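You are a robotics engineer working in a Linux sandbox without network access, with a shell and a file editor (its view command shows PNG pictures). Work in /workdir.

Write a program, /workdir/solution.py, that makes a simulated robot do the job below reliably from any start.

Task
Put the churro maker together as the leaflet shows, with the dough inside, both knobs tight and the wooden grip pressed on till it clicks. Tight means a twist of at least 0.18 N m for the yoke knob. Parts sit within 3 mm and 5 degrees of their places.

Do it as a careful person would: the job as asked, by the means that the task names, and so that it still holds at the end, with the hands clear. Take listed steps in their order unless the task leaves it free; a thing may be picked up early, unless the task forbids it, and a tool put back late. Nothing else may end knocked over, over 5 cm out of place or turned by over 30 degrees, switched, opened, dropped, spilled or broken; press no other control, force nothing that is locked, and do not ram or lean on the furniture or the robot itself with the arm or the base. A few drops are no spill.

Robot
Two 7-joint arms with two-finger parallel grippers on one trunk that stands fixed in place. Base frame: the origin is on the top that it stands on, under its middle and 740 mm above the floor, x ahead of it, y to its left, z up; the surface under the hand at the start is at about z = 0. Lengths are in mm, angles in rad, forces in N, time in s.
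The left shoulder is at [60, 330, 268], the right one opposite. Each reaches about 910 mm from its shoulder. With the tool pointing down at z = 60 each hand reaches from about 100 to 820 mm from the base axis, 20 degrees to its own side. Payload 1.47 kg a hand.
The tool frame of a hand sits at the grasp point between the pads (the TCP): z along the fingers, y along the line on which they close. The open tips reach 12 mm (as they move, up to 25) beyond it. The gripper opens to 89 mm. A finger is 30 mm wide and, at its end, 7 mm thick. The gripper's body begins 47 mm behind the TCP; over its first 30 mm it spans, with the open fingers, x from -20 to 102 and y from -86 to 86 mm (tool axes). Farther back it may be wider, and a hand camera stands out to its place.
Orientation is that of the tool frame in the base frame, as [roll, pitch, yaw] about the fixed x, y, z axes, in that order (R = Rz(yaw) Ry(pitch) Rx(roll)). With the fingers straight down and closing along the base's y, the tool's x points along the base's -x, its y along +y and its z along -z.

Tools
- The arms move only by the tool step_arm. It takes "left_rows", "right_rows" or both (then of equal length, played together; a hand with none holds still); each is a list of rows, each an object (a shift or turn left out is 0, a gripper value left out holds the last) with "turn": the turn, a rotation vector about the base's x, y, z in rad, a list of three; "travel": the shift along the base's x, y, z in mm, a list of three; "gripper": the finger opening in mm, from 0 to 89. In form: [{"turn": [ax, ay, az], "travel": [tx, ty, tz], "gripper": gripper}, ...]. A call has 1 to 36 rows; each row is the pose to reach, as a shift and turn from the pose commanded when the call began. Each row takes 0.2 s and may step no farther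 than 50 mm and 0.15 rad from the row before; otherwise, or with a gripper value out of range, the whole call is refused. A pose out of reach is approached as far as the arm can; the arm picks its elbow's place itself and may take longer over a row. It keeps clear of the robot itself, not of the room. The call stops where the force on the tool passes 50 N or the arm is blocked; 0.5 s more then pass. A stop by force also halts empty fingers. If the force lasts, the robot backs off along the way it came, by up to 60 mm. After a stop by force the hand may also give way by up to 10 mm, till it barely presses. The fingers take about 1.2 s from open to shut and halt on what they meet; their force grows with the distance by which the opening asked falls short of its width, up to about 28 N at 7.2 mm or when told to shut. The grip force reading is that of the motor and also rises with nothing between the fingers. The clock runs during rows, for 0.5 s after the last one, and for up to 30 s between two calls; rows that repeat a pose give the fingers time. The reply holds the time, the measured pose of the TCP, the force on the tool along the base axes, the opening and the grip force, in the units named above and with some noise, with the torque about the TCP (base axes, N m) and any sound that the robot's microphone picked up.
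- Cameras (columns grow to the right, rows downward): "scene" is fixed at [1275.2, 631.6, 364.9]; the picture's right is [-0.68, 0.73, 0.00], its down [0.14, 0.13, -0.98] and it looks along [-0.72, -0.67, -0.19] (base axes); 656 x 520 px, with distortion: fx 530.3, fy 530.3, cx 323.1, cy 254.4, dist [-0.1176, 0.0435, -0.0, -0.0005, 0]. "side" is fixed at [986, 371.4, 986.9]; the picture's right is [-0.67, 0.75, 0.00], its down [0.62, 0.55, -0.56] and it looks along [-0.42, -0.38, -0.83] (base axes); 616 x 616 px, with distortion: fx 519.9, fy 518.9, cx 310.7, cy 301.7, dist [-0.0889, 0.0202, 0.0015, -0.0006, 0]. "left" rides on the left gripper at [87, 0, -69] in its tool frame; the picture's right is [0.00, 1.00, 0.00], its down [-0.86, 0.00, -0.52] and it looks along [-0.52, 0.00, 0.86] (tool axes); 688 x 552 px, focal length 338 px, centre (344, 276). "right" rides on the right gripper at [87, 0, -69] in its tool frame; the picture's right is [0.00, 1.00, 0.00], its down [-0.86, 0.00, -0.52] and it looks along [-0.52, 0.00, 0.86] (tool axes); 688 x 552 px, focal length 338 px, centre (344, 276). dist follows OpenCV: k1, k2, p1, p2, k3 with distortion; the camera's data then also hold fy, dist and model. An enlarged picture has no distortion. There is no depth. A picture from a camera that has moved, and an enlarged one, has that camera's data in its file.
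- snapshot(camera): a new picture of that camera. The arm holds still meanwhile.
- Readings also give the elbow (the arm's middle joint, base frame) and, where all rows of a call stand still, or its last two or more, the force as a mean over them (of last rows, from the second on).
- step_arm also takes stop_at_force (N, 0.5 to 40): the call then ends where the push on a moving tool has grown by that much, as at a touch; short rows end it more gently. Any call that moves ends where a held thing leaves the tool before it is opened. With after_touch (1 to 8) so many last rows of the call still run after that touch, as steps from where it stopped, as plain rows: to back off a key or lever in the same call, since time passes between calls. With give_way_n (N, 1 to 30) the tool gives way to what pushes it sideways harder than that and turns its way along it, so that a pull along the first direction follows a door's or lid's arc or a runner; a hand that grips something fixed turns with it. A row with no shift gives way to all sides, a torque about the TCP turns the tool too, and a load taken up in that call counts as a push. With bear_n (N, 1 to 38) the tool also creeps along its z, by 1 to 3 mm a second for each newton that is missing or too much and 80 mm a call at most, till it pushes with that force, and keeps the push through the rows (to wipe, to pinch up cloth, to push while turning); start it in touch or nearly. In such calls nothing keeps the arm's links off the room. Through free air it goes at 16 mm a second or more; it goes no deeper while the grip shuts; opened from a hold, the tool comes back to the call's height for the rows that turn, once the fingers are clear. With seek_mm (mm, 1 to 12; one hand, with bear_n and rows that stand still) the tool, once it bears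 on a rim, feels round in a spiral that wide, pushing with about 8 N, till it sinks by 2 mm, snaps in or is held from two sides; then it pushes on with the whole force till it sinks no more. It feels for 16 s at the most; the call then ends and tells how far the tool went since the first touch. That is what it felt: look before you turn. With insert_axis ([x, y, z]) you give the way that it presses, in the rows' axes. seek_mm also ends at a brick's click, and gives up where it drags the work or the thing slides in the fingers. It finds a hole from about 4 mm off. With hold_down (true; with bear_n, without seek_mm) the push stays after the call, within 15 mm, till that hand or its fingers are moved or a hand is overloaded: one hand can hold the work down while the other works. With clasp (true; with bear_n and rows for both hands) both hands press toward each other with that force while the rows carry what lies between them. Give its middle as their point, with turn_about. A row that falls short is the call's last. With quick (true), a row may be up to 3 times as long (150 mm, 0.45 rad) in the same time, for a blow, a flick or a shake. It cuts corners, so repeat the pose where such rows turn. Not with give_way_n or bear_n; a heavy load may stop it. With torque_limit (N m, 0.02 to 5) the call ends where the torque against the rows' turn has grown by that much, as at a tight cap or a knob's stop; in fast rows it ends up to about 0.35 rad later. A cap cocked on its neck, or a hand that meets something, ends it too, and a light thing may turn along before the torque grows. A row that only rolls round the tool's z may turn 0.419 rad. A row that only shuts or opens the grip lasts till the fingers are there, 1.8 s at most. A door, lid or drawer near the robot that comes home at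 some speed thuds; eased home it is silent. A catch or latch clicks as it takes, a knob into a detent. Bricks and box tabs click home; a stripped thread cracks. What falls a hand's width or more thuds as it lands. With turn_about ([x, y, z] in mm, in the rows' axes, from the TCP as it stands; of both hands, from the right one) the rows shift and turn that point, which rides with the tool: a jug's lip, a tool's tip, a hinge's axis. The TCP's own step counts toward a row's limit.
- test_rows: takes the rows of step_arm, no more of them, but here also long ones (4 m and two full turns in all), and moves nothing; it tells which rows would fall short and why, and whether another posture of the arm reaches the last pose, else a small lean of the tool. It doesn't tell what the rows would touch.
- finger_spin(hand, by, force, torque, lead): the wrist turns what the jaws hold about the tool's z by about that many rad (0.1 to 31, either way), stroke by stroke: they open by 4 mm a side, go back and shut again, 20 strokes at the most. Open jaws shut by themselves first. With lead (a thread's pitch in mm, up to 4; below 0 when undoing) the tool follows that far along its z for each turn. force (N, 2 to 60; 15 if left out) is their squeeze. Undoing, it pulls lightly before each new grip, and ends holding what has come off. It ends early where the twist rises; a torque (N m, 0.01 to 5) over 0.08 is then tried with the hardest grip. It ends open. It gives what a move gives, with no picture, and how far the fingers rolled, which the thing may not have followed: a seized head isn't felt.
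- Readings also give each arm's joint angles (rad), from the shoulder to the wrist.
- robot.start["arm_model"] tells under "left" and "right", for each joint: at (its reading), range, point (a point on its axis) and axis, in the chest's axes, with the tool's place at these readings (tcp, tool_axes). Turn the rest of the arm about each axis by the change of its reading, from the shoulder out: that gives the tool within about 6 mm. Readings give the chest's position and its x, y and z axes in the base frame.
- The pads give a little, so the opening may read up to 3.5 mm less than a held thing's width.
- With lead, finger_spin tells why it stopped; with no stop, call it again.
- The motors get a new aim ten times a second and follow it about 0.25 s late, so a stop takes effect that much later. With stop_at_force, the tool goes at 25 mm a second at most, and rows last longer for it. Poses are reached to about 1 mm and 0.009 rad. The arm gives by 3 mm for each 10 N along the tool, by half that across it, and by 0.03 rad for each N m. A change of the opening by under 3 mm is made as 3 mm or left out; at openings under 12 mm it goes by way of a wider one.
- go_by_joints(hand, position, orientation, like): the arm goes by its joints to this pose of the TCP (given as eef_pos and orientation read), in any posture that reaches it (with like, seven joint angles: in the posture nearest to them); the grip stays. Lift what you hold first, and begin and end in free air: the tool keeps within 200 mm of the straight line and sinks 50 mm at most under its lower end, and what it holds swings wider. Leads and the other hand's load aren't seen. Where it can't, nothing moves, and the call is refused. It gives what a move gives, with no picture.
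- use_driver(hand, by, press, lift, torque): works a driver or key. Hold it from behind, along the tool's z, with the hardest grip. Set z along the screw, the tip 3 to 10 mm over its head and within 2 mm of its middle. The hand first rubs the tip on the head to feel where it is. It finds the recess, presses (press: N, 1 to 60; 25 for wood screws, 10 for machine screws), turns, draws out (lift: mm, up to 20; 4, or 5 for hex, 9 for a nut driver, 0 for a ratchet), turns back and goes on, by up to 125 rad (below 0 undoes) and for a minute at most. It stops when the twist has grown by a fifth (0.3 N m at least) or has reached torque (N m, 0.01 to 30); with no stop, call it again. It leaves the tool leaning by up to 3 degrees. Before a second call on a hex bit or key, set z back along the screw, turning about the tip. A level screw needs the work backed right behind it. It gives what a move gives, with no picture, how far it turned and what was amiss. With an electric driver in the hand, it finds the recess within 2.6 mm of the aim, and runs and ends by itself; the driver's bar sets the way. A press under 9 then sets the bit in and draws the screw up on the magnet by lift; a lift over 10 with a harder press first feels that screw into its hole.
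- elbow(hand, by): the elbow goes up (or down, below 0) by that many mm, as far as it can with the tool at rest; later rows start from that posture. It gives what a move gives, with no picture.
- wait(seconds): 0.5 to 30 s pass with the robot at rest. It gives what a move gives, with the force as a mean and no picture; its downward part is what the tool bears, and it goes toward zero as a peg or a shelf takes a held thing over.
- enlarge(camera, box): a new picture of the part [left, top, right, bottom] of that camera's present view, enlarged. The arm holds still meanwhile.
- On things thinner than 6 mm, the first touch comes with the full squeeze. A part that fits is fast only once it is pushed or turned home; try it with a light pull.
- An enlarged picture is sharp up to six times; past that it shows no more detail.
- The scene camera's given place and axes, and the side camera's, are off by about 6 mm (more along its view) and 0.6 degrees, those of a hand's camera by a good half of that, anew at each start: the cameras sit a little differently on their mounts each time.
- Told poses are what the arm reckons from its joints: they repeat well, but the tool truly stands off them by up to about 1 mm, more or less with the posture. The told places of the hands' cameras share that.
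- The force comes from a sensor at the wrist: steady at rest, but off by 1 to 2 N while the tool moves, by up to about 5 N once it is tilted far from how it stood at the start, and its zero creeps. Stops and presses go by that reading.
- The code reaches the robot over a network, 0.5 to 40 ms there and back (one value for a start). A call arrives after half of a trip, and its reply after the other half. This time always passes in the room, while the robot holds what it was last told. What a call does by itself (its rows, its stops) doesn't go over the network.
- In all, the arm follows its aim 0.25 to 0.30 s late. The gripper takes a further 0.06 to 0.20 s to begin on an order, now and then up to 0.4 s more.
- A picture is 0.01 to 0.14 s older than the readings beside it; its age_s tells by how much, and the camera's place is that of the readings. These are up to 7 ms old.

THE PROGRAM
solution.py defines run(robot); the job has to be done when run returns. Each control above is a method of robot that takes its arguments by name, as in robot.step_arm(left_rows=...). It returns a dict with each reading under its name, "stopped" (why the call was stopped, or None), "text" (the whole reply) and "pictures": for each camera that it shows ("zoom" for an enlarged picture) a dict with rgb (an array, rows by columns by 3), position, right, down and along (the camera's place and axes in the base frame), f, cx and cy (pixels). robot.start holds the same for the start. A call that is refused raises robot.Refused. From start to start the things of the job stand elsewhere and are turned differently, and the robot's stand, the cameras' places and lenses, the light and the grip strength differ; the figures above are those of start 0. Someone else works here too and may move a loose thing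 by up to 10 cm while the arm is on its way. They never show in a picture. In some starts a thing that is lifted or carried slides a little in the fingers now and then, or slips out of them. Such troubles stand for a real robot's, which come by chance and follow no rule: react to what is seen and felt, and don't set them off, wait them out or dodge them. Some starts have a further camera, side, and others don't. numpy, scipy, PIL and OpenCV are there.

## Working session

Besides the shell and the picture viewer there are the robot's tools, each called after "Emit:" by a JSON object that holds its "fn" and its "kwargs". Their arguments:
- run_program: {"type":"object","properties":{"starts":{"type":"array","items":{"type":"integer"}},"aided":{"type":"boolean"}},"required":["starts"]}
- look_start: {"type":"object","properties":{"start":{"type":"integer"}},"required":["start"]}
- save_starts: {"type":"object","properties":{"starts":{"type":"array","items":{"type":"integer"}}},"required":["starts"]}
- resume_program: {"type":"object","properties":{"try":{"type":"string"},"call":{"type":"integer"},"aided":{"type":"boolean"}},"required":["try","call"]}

Start 0 reads:
time: 0.0
left_eef_pos: [351.5, 171.7, 348.2]
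left_orientation: [3.141, 0.0, 3.142]
left_ft_force: [0.0, 0.0, 0.0]
left_torque: [0.0, 0.0, 0.0]
left_width: 88.9
left_finger_force: 0.1
left_joint angles: [1.082, -0.557, -0.424, 2.155, -0.22, 1.504, -2.412]
left_elbow: [25.0, 440.9, 541.8]
right_eef_pos: [416.0, -203.2, 300.3]
right_orientation: [3.142, 0.002, -3.141]
right_ft_force: [0.0, 0.0, 0.0]
right_torque: [0.0, 0.0, 0.0]
right_width: 88.9
right_finger_force: 0.1
right_joint angles: [1.407, -0.571, -0.836, 2.157, -0.419, 1.405, -2.412]
right_elbow: [77.9, -463.0, 533.9]
chest position: [0.2, -0.1, 268.1]
chest axes: [[1.0, 0.0004, 0.0], [-0.0004, 1.0, 0.0], [0.0, 0.0, 1.0]]
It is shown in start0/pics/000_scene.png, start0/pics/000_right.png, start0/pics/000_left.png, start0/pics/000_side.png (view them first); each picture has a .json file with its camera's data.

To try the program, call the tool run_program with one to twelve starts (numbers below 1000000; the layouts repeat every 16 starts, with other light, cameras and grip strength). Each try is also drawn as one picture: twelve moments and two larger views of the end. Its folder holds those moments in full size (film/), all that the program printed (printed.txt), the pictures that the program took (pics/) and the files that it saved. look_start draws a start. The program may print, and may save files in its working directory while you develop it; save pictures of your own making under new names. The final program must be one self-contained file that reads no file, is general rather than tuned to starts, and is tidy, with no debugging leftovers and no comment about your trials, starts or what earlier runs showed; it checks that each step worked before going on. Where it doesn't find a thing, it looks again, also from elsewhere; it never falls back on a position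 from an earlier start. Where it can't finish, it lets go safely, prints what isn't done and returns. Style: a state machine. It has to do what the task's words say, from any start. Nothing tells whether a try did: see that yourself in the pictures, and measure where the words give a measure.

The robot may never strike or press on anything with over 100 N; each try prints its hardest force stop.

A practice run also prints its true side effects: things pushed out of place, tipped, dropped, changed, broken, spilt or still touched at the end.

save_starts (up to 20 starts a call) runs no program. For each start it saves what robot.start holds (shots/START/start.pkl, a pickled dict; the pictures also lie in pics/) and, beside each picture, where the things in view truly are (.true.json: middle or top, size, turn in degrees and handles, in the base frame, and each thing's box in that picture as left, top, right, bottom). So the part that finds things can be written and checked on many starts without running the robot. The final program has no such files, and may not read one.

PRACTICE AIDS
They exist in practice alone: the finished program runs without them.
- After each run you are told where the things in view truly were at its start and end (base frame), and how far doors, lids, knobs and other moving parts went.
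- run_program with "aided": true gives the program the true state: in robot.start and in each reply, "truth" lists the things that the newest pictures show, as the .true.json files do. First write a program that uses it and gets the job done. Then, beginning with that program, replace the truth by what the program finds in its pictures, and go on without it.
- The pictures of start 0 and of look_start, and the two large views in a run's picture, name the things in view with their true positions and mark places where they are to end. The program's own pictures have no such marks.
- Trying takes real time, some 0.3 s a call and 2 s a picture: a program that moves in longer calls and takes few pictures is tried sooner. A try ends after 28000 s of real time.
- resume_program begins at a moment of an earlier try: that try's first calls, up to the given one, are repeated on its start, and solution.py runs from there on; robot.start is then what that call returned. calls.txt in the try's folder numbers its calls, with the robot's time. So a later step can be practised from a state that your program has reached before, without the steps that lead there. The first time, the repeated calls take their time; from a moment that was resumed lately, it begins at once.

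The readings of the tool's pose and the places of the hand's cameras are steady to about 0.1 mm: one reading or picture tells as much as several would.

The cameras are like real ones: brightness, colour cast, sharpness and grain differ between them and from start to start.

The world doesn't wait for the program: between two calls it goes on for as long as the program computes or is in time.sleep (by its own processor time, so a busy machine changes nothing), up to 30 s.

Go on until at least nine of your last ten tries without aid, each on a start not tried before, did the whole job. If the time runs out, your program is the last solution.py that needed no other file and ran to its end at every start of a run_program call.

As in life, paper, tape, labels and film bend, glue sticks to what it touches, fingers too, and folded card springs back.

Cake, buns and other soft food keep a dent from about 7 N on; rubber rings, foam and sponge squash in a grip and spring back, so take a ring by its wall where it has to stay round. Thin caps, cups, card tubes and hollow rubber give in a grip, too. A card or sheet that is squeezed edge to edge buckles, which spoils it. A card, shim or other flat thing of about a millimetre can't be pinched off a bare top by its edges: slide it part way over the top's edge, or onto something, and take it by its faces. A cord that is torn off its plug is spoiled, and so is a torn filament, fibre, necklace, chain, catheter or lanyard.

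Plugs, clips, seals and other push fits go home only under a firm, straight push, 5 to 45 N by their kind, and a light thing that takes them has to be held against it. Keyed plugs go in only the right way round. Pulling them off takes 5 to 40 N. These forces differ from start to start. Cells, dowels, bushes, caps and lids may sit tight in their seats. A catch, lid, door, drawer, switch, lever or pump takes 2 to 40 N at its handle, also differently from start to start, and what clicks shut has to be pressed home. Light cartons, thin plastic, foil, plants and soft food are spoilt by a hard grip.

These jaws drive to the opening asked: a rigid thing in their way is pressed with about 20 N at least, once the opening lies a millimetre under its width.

```bash
cd /workdir; ls -laR . | head -50; cat start0/pics/*.json; nproc; python3 -V
```

```text
.:
total 16
drwxr-xr-x  4 agent agent 4096 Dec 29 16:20 .
drwxr-xr-x 22 root  root  4096 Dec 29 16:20 ..
drwxr-xr-x  2 agent agent 4096 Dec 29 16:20 pics
drwxr-xr-x  3 agent agent 4096 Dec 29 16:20 start0

./pics:
total 8
drwxr-xr-x 2 agent agent 4096 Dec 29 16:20 .
drwxr-xr-x 4 agent agent 4096 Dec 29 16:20 ..

./start0:
total 12
drwxr-xr-x 3 agent agent 4096 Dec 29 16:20 .
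drwxr-xr-x 4 agent agent 4096 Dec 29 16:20 ..
drwxr-xr-x 2 agent agent 4096 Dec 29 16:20 pics

./start0/pics:
total 2216
drwxr-xr-x 2 agent agent   4096 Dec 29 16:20 .
drwxr-xr-x 3 agent agent   4096 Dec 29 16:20 ..
-rw-r--r-- 1 agent agent    193 Jan  1  1970 000_left.json
-rw-r--r-- 1 agent agent 556813 Jan  1  1970 000_left.png
-rw-r--r-- 1 agent agent    195 Jan  1  1970 000_right.json
-rw-r--r-- 1 agent agent 533143 Jan  1  1970 000_right.png
-rw-r--r-- 1 agent agent    272 Jan  1  1970 000_scene.json
-rw-r--r-- 1 agent agent 558656 Jan  1  1970 000_scene.png
-rw-r--r-- 1 agent agent    273 Jan  1  1970 000_side.json
-rw-r--r-- 1 agent agent 586517 Jan  1  1970 000_side.png
{"position": [265.1, 172.3, 416.6], "right": [0.0001, 1.0, -0.0005], "down": [0.8551, 0.0003, 0.5184], "along": [0.5184, -0.0005, -0.8551], "f": 337.6, "cx": 344.0, "cy": 276.0, "age_s": 0.029}{"position": [329.6, -202.7, 368.9], "right": [-0.0002, 1.0, -0.0003], "down": [0.8547, 0.0003, 0.5192], "along": [0.5192, -0.0002, -0.8547], "f": 337.6, "cx": 344.0, "cy": 276.0, "age_s": 0.031}{"position": [1275.2, 631.6, 364.9], "right": [-0.6787, 0.7344, 0.0], "down": [0.141, 0.1304, -0.9814], "along": [-0.7207, -0.6661, -0.1921], "f": 530.3, "cx": 323.1, "cy": 254.4, "fy": 530.3, "dist": [-0.1176, 0.0435, -0.0, -0.0005, 0], "model": "radial", "age_s": 0.095}{"position": [986.0, 371.4, 986.9], "right": [-0.6669, 0.7451, 0.0], "down": [0.6156, 0.551, -0.5635], "along": [-0.4199, -0.3758, -0.8261], "f": 519.9, "cx": 310.7, "cy": 301.7, "fy": 518.9, "dist": [-0.0889, 0.0202, 0.0015, -0.0006, 0], "model": "radial", "age_s": 0.061}2
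Python 3.13.15
```

View /workdir/start0/pics/000_scene.png

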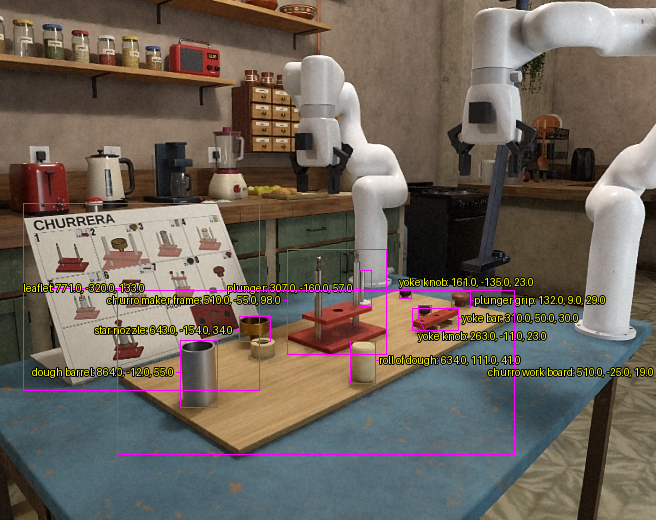

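View /workdir/start0/pics/000_right.png

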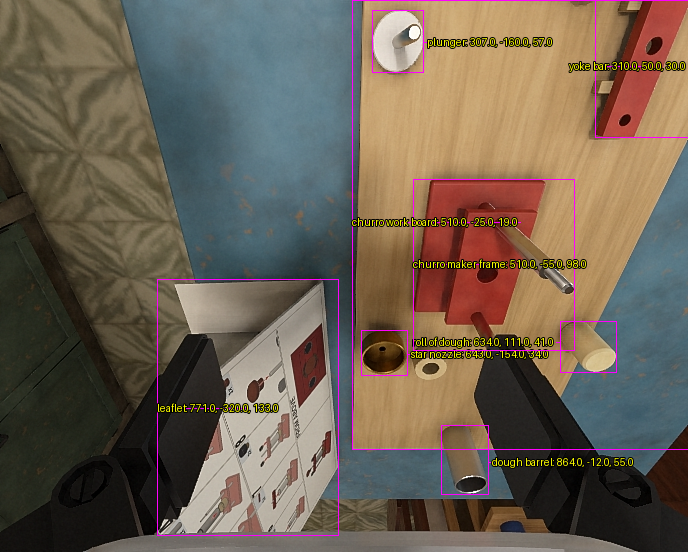

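View /workdir/start0/pics/000_left.png

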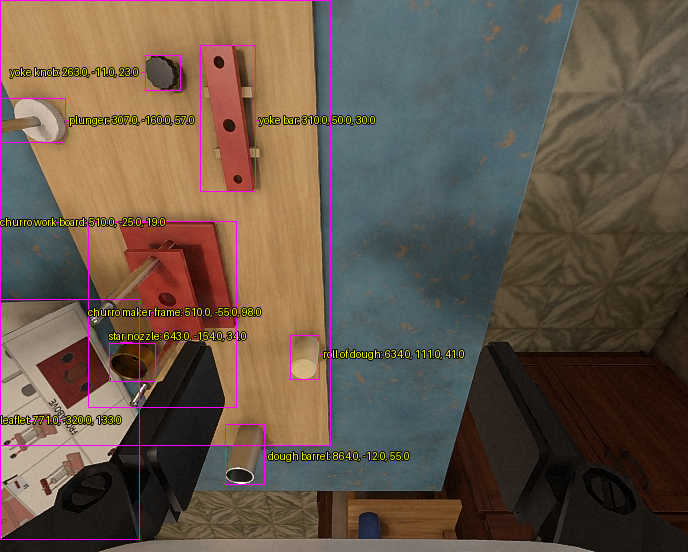

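View /workdir/start0/pics/000_side.png

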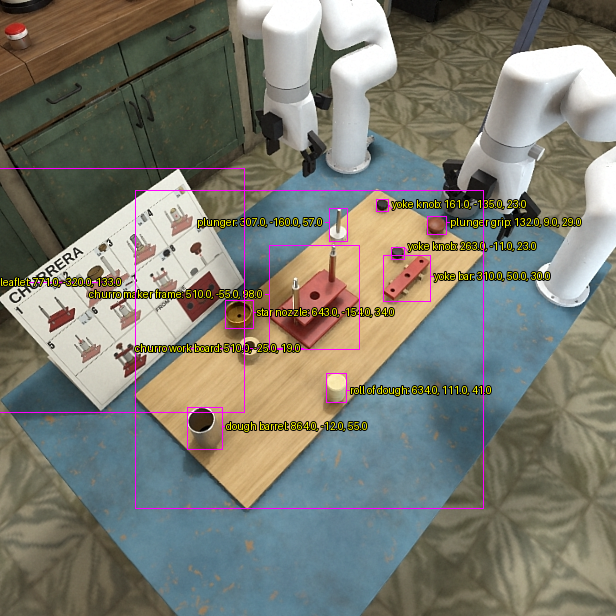

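Emit:
{"fn": "save_starts", "kwargs": {"starts": [0,1,2,3,4,5,6,7,8,9,10,11,12,13,14,15]}}

```text
shots/0: start.pkl, pics/000_scene.true.json, pics/000_right.true.json, pics/000_left.true.json, pics/000_side.true.json
shots/1: start.pkl, pics/000_scene.true.json, pics/000_right.true.json, pics/000_left.true.json, pics/000_side.true.json
shots/2: start.pkl, pics/000_scene.true.json, pics/000_right.true.json, pics/000_left.true.json, pics/000_side.true.json
shots/3: start.pkl, pics/000_scene.true.json, pics/000_right.true.json, pics/000_left.true.json, pics/000_side.true.json
shots/4: start.pkl, pics/000_scene.true.json, pics/000_right.true.json, pics/000_left.true.json, pics/000_side.true.json
shots/5: start.pkl, pics/000_scene.true.json, pics/000_right.true.json, pics/000_left.true.json, pics/000_side.true.json
shots/6: start.pkl, pics/000_scene.true.json, pics/000_right.true.json, pics/000_left.true.json, pics/000_side.true.json
shots/7: start.pkl, pics/000_scene.true.json, pics/000_right.true.json, pics/000_left.true.json, pics/000_side.true.json
shots/8: start.pkl, pics/000_scene.true.json, pics/000_right.true.json, pics/000_left.true.json, pics/000_side.true.json
shots/9: start.pkl, pics/000_scene.true.json, pics/000_right.true.json, pics/000_left.true.json, pics/000_side.true.json
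shots/10: start.pkl, pics/000_scene.true.json, pics/000_right.true.json, pics/000_left.true.json, pics/000_side.true.json
shots/11: start.pkl, pics/000_scene.true.json, pics/000_right.true.json, pics/000_left.true.json, pics/000_side.true.json
shots/12: start.pkl, pics/000_scene.true.json, pics/000_right.true.json, pics/000_left.true.json, pics/000_side.true.json
shots/13: start.pkl, pics/000_scene.true.json, pics/000_right.true.json, pics/000_left.true.json, pics/000_side.true.json
shots/14: start.pkl, pics/000_scene.true.json, pics/000_right.true.json, pics/000_left.true.json, pics/000_side.true.json
shots/15: start.pkl, pics/000_scene.true.json, pics/000_right.true.json, pics/000_left.true.json, pics/000_side.true.json
```

```bash
cd /workdir; cat > solution.py <<'E'
import numpy as np
from PIL import Image
def run(robot):
    s=robot.start
    for k,v in s.items():
        if k not in('pictures',): print(k, v)
    for i,(cam,box) in enumerate([("scene",[20,195,265,395]),("scene",[20,200,140,300]),("scene",[110,200,240,300]),("scene",[40,270,160,390]),("scene",[130,260,260,370]),("side",[0,160,250,415]),("side",[265,240,365,350])]):
        r=robot.enlarge(camera=cam,box=box)
        p=r['pictures']['zoom']
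        print({k:v for k,v in p.items() if k!='rgb'},p['rgb'].shape)
        Image.fromarray(p['rgb']).save(f'z{i}.png')
    print(r['text'])
E
```

```text
(no output)
```

Emit:
{"fn": "run_program", "kwargs": {"starts": [0], "aided": true}}

```text
start 0: the program ran to its end; ended at 2 s after 7 calls; force stops 0; side effects: none; picture: runs/002_start0/film.png
truly, at the start (base frame, mm): star nozzle middle [643.0, -154.0, 34.0], turned 99.0 degrees; dough barrel middle [864.0, -12.0, 55.0], turned 70.0 degrees; roll of dough middle [634.0, 111.0, 41.0], turned 166.0 degrees; plunger middle [307.0, -160.0, 57.0], turned 77.0 degrees; yoke bar middle [310.0, 50.0, 30.0], turned -180.0 degrees; yoke knob middle [161.0, -135.0, 23.0], turned -35.0 degrees; yoke knob middle [263.0, -11.0, 23.0], turned -102.0 degrees; plunger grip middle [132.0, 9.0, 29.0], turned 175.0 degrees; churro maker frame middle [510.0, -55.0, 98.0], turned -180.0 degrees; churro work board middle [510.0, -25.0, 19.0], turned -180.0 degrees; leaflet middle [771.0, -320.0, 133.0], turned -178.0 degrees
truly, at the end (base frame, mm): star nozzle middle [643.0, -154.0, 34.0], turned 99.0 degrees; dough barrel middle [864.0, -12.0, 55.0], turned 70.0 degrees; roll of dough middle [634.0, 111.0, 41.0], turned 166.0 degrees; plunger middle [307.0, -160.0, 57.0], turned 77.0 degrees; yoke bar middle [310.0, 50.0, 30.0], turned -180.0 degrees; yoke knob middle [161.0, -135.0, 23.0], turned -35.0 degrees; yoke knob middle [263.0, -11.0, 23.0], turned -102.0 degrees; plunger grip middle [132.0, 9.0, 29.0], turned 175.0 degrees; churro maker frame middle [510.0, -55.0, 98.0], turned -180.0 degrees; churro work board middle [510.0, -25.0, 19.0], turned -180.0 degrees; leaflet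 middle [771.0, -320.0, 133.0], turned -178.0 degrees
, -0.41958, 1.40482, -2.4117], 'range': [[-3.05433, 3.05433], [-2.02458, 2.05949], [-3.05433, 3.05433], [-0.05236, 3.15905], [-3.05433, 3.05433], [-1.65806, 3.10669], [-3.05433, 3.05433]], 'point': [[60.0, -330.0, 0.0], [60.0, -330.0, 0.0], [34.1, -486.2, 246.6], [77.4, -463.4, 265.6], [359.0, -254.0, 279.1], [359.0, -254.0, 279.1], [415.7, -203.4, 182.2]], 'axis': [[0.0, 0.0, 1.0], [-0.9865, 0.1638, 0.0], [-0.0885, -0.5331, 0.8414], [-0.5589, 0.7258, 0.4011], [0.7356, 0.6572, -0.1644], [-0.6664, 0.7456, -0.0008], [0.0011, 0.0, -1.0]], 'slides': [False, False, False, False, False, False, False], 'tcp': [415.9, -203.4, 32.4], 'tool_axes': [[-1.0, 0.0005, -0.0011], [0.0005, 1.0, 0.0], [0.0011, 0.0, -1.0]]}}
{'position': array([1275.2,  631.6,  364.9]), 'right': array([-0.6787,  0.7344,  0.    ]), 'down': array([ 0.141 ,  0.1304, -0.9814]), 'along': array([-0.7207, -0.6661, -0.1921]), 'f': 1325.3, 'cx': 795.9, 'cy': 153.9, 'age_s': 0.118} (521, 656, 3)
{'position': array([1275.2,  631.6,  364.9]), 'right': array([-0.6787,  0.7344,  0.    ]), 'down': array([ 0.141 ,  0.1304, -0.9814]), 'along': array([-0.7207, -0.6661, -0.1921]), 'f': 2663.0, 'cx': 1583.4, 'cy': 283.4, 'age_s': 0.09} (521, 656, 3)
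{'position': array([1275.2,  631.6,  364.9]), 'right': array([-0.6787,  0.7344,  0.    ]), 'down': array([ 0.141 ,  0.1304, -0.9814]), 'along': array([-0.7207, -0.6661, -0.1921]), 'f': 2597.1, 'cx': 1063.9, 'cy': 282.4, 'age_s': 0.073} (521, 656, 3)
{'position': array([1275.2,  631.6,  364.9]), 'right': array([-0.6787,  0.7344,  0.    ]), 'down': array([ 0.141 ,  0.1304, -0.9814]), 'along': array([-0.7207, -0.6661, -0.1921]), 'f': 2207.6, 'cx': 1283.3, 'cy': -65.7, 'age_s': 0.092} (521, 656, 3)
{'position': array([1275.2,  631.6,  364.9]), 'right': array([-0.6787,  0.7344,  0.    ]), 'down': array([ 0.141 ,  0.1304, -0.9814]), 'along': array([-0.7207, -0.6661, -0.1921]), 'f': 2458.5, 'cx': 931.1, 'cy': -26.2, 'age_s': 0.084} (521, 656, 3)
{'position': array([986. , 371.4, 986.9]), 'right': array([-0.6669,  0.7451,  0.    ]), 'down': array([ 0.6156,  0.551 , -0.5635]), 'along': array([-0.4199, -0.3758, -0.8261]), 'f': 1208.7, 'cx': 753.5, 'cy': 343.7, 'age_s': 0.109} (616, 616, 3)
{'position': array([986. , 371.4, 986.9]), 'right': array([-0.6669,  0.7451,  0.    ]), 'down': array([ 0.6156,  0.551 , -0.5635]), 'along': array([-0.4199, -0.3758, -0.8261]), 'f': 2897.8, 'cx': 283.7, 'cy': 345.6, 'age_s': 0.081} (616, 616, 3)
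5.57 times; it has an f, cx and cy of its own
```

```bash
cd /workdir; ls -R runs | head -50; cat runs/002_start0/printed.txt | cut -c1-3000; cat shots/0/pics/000_side.true.json
```

```text
runs:
002_start0

runs/002_start0:
calls.txt
film
film.png
pics
printed.txt
solution.py
z0.png
z1.png
z2.png
z3.png
z4.png
z5.png
z6.png

runs/002_start0/film:
00_0s.png
01_0s.png
02_0s.png
03_0s.png
04_0s.png
05_0s.png
06_2s.png
07_2s.png
08_2s.png
09_2s.png
10_2s.png
11_2s.png

runs/002_start0/pics:
000_left.json
000_left.png
000_right.json
000_right.png
000_scene.json
000_scene.png
000_side.json
000_side.png
001_zoom.json
001_zoom.png
002_zoom.json
002_zoom.png
003_zoom.json
003_zoom.png
004_zoom.json
004_zoom.png
005_zoom.json
stopped None
text time: 0.0
left_eef_pos: [351.5, 171.7, 348.2]
left_orientation: [3.141, 0.0, 3.142]
left_ft_force: [0.0, 0.0, 0.0]
left_torque: [0.0, 0.0, 0.0]
left_width: 88.9
left_finger_force: 0.1
left_joint angles: [1.082, -0.557, -0.424, 2.155, -0.22, 1.504, -2.412]
left_elbow: [25.0, 440.9, 541.8]
right_eef_pos: [416.0, -203.2, 300.3]
right_orientation: [3.142, 0.002, -3.141]
right_ft_force: [0.0, 0.0, 0.0]
right_torque: [0.0, 0.0, 0.0]
right_width: 88.9
right_finger_force: 0.1
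right_joint angles: [1.407, -0.571, -0.836, 2.157, -0.419, 1.405, -2.412]
right_elbow: [77.9, -463.0, 533.9]
chest position: [0.2, -0.1, 268.1]
chest axes: [[1.0, 0.0004, 0.0], [-0.0004, 1.0, 0.0], [0.0, 0.0, 1.0]]
time 0.0
left_eef_pos [351.5, 171.7, 348.2]
left_orientation [3.141, 0.0, 3.142]
left_ft_force [0.0, 0.0, 0.0]
left_torque [0.0, 0.0, 0.0]
left_width 88.9
left_finger_force 0.1
left_joint angles [1.082, -0.557, -0.424, 2.155, -0.22, 1.504, -2.412]
left_elbow [25.0, 440.9, 541.8]
right_eef_pos [416.0, -203.2, 300.3]
right_orientation [3.142, 0.002, -3.141]
right_ft_force [0.0, 0.0, 0.0]
right_torque [0.0, 0.0, 0.0]
right_width 88.9
right_finger_force 0.1
right_joint angles [1.407, -0.571, -0.836, 2.157, -0.419, 1.405, -2.412]
right_elbow [77.9, -463.0, 533.9]
chest position [0.2, -0.1, 268.1]
chest axes [[1.0, 0.0004, 0.0], [-0.0004, 1.0, 0.0], [0.0, 0.0, 1.0]]
truth [{'name': 'star nozzle', 'centre': [643.0, -154.0, 34.0], 'size': [58.0, 58.0, 44.0], 'yaw': 99.0, 'tilt': 0, 'foot_top_z': [12.0, 56.0]}, {'name': 'dough barrel', 'centre': [864.0, -12.0, 55.0], 'size': [50.0, 50.0, 85.0], 'yaw': 70.0, 'tilt': 0, 'foot_top_z': [12.0, 97.0]}, {'name': 'roll of dough', 'centre': [634.0, 111.0, 41.0], 'size': [39.0, 39.0, 58.0], 'yaw': 166.0, 'tilt': 0, 'foot_top_z': [12.0, 70.0]}, {'name': 'plunger', 'centre': [307.0, -160.0, 57.0], 'size': [43.0, 43.0, 90.0], 'yaw': 77.0, 'tilt': 0, 'foot_top_z': [12.0, 102.0]}, {'name': 'yoke bar', 'centre': [310.0, 50.0, 30.0], 'size': [140.0, 30.0, 12.0], 'yaw': -180.0, 'tilt': 0, 'foot_top_z': [24.0, 36.0]}, {'name': 'yoke knob', 'centre': [161.0, -135.0, 23.0], 'size': [29.0, 29.0, 21.0], 'yaw': -35.0, 'tilt': 0, 'foot_top_z': [12.0, 33.0]}, {'name': 'yoke knob', 'centre': [263.0, -11.0, 23.0], 'size': [29.0, 29.0, 21.0], 'yaw':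 -102.0, 'tilt': 0, 'foot_top_z': [12.0, 33.0]}, {'name': 'plunger grip', 'centre': [132.0, 9.0, 29.0], 'size': [46.0, 46.0, 33.0], 'yaw': 175.0, 'tilt': 0, 'foot_top_z': [12.0, 45.0]}, {'name': 'churro maker frame', 'centre': [510.0, -55.0, 98.0], 'size': [170.0, 120.0, 171.0], 'yaw': -180.0, 'tilt': 0, 'foot_top_z': [12.0, 183.0]}, {'name': 'churro work board', 'centre': [510.0, -25.0, 19.0], 'size': [800.0, 330.0, 38.0], 'yaw': -180.0, 'tilt': 0, 'foot_top_z': [0.0, 38.0]}, {'name': 'leaflet', 'centre': [771.0, -320.0, 133.0], 'size': [420.0, 193.0, 265.0], 'yaw': -178.0, 'tilt': 0, 'foot_top_z': [0.0, 265.0]}]
arm_model {'left': {'at': [1.08176, -0.55746, -0.42464, 2.15531, -0.22026, 1.50412, -2.41205], 'range': [[-3.05433, 3.05433], [-2.02458, 2.05949], [-3.05433, 3.05433], [-0.05236, 3.15905], [-3.05433, 3.05433], [-1.65806, 3.10669], [-3.05433, 3.05433]], 'point': [[60.0, 330.0, 0.0], [60.0, 330.0, 0.0], [-12.8, 466.8, 248.7], [25.3, 441.1, 274.0], [295.0, 222.5, 326.8], [295.0, 222.5, 326.8], [351.6, 171.7, 229.8]], 'axis': [[0.0, 0.0, -1.0], [0.8827, 0.4698, 0.0], [0.2485, -0.467, -0.8486], [0.6401, 0.7367, -0.2179], [-0.7434, 0.6655, 0.0662], [0.667, 0.745, 0.0001], [-0.0004, 0.0002, 1.0]], 'slides': [False, False, False, False, False, False, False], 'tcp': [351.7, 171.7, 80.0], 'tool_axes': [[-1.0, 0.0006, -0.0004], [0.0006, 1.0, -0.0002], [0.0004, -0.0002, -1.0]]}, 'right': {'at': [1.40621, -0.5709, -0.83636, 2.15775, -0.41958, 1.40482, -2.4117], 'range': [[-3.05433, 3.05433], [-2.02458, 2.05949], [-3.05433, 3.05433], [-0.05236, 3.15905], [-3.05433, 3.05433], [-1.65806, 3.10669], [-3.05433, 3.05433]], 'point': [[60.0, -330.0, 0.0], [60.0, -330.0, 0.0], [34.1, -486.2, 246.6], [77.4, -463.4, 265.6], [359.0, -254.0, 279.1], [359.0, -254.0, 279.1], [415.7, -203.4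, 182.2]], 'axis': [[0.0, 0.0, 1.0], [-0.9865, 0.1638, 0.0], [-0.0885, -0.5331, 0.8414], [-0.5589, 0.7258, 0.4011], [0.7356, 0.6572, -0.1644], [-0.6664, 0.7456, -0.0008], [0.0011, 0.0, -1.0]], 'slides': [False, False, False, False, False, False, False], 'tcp': [415.9, -203.4, 32.4], 'tool_axes': [[-1.0, 0.0005, -0.0011], [0.0005, 1.0, 0.0], [0.0011, 0.0, -1.0]]}}
{'position': array([1275.2,  631.6,  364.9]), 'right': array([-0.6787,  0.7344,  0.    ]), 'down': array([ 0.141 ,  0.1304, -0.9814]), 'along': array([-0.7207, -0.6661, -0.1921]), 'f': 1325.3, 'cx': 795.9, 'cy': 153.9, 'age_s': 0.118} (521, 656, 3)
{'position': array([1275.2,  631.6,  364.9]), 'right': array([-0.6787,  0.7344,  0.    ]), 'down': array([ 0.141 ,  0.1304, -0.9814]), 'along': array([-0.7207, -0.6661, -0.1921]), 'f': 2663.0, 'cx': 1583.4, 'cy': 283.4, 'age_s': 0.09} (521, 656, 3)
{'position': array([1275.2,  631.6,  364.9]), 'right': array([-0.6787,  0.7344,  0.    ]), 'down': array([ 0.141 ,  0.1304, -0.9814]), 'along': array([-0.7207, -0.6661, -0.1921]), 'f': 2597.1, 'cx': 1063.9, 'cy': 282.4, 'age_s': 0.073} (521, 656, 3)
{'position': array([1275.2,  631.6,  364.9]), 'right': array([-0.6787,  0.7344,  0.    ]), 'down': array([ 0.141 ,  0.1304, -0.9814]), 'along': array([-0.7207, -0.6661, -0.1921]), 'f': 2207.6, 'cx': 1283.3, 'cy': -65.7, 'age_s': 0.092} (521, 656, 3)
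{'position': array([1275.2,  631.6,  364.9]), 'right': array([-0.6787,  0.7344,  0.    ]), 'down': array([ 0.141 ,  0.1304, -0.9814]), 'along': array([-0.7207, -0.6661, -0.1921]), 'f': 2458.5, 'cx': 931.1, 'cy': -26.2, 'age_s': 0.084} (521, 656, 3)
{'position': array([986. , 371.4, 986.9]), 'right': array([-0.6669,  0.7451,  0.    ]), 'down': array([ 0.6156,  0.551 , -0.5635]), 'along': array([-0.4199, -0.3758, -0.8261]), 'f': 1208.7, 'cx': 753.5, 'cy': 343.7, 'age_s': 0.109} (616, 616, 3)
{'position': array([986. , 371.4, 986.9]), 'right': array([-0.6669,  0.7451,  0.    ]), 'down': array([ 0.6156,  0.551 , -0.5635]), 'along': array([-0.4199, -0.3758, -0.8261]), 'f': 2897.8, 'cx': 283.7, 'cy': 345.6, 'age_s': 0.081} (616, 616, 3)
5.57 times; it has an f, cx and cy of its own
{"time_s": 0.0, "things": [{"name": "star nozzle", "centre": [643.0, -154.0, 34.0], "size": [58.0, 58.0, 44.0], "yaw": 99.0, "tilt": 0, "foot_top_z": [12.0, 56.0], "box": [225, 300, 253, 328]}, {"name": "dough barrel", "centre": [864.0, -12.0, 55.0], "size": [50.0, 50.0, 85.0], "yaw": 70.0, "tilt": 0, "foot_top_z": [12.0, 97.0], "box": [187, 407, 222, 449]}, {"name": "roll of dough", "centre": [634.0, 111.0, 41.0], "size": [39.0, 39.0, 58.0], "yaw": 166.0, "tilt": 0, "foot_top_z": [12.0, 70.0], "box": [326, 373, 346, 402]}, {"name": "plunger", "centre": [307.0, -160.0, 57.0], "size": [43.0, 43.0, 90.0], "yaw": 77.0, "tilt": 0, "foot_top_z": [12.0, 102.0], "box": [329, 208, 347, 241]}, {"name": "yoke bar", "centre": [310.0, 50.0, 30.0], "size": [140.0, 30.0, 12.0], "yaw": -180.0, "tilt": 0, "foot_top_z": [24.0, 36.0], "box": [383, 255, 430, 301]}, {"name": "yoke knob", "centre": [161.0, -135.0, 23.0], "size": [29.0, 29.0, 21.0], "yaw": -35.0, "tilt": 0, "foot_top_z": [12.0, 33.0], "box": [376, 199, 388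, 211]}, {"name": "yoke knob", "centre": [263.0, -11.0, 23.0], "size": [29.0, 29.0, 21.0], "yaw": -102.0, "tilt": 0, "foot_top_z": [12.0, 33.0], "box": [391, 247, 404, 259]}, {"name": "plunger grip", "centre": [132.0, 9.0, 29.0], "size": [46.0, 46.0, 33.0], "yaw": 175.0, "tilt": 0, "foot_top_z": [12.0, 45.0], "box": [427, 216, 446, 234]}, {"name": "churro maker frame", "centre": [510.0, -55.0, 98.0], "size": [170.0, 120.0, 171.0], "yaw": -180.0, "tilt": 0, "foot_top_z": [12.0, 183.0], "box": [269, 245, 359, 349]}, {"name": "churro work board", "centre": [510.0, -25.0, 19.0], "size": [800.0, 330.0, 38.0], "yaw": -180.0, "tilt": 0, "foot_top_z": [0.0, 38.0], "box": [135, 190, 483, 508]}, {"name": "leaflet", "centre": [771.0, -320.0, 133.0], "size": [420.0, 193.0, 265.0], "yaw": -178.0, "tilt": 0, "foot_top_z": [0.0, 265.0], "box": [-1, 168, 244, 412]}]}
```

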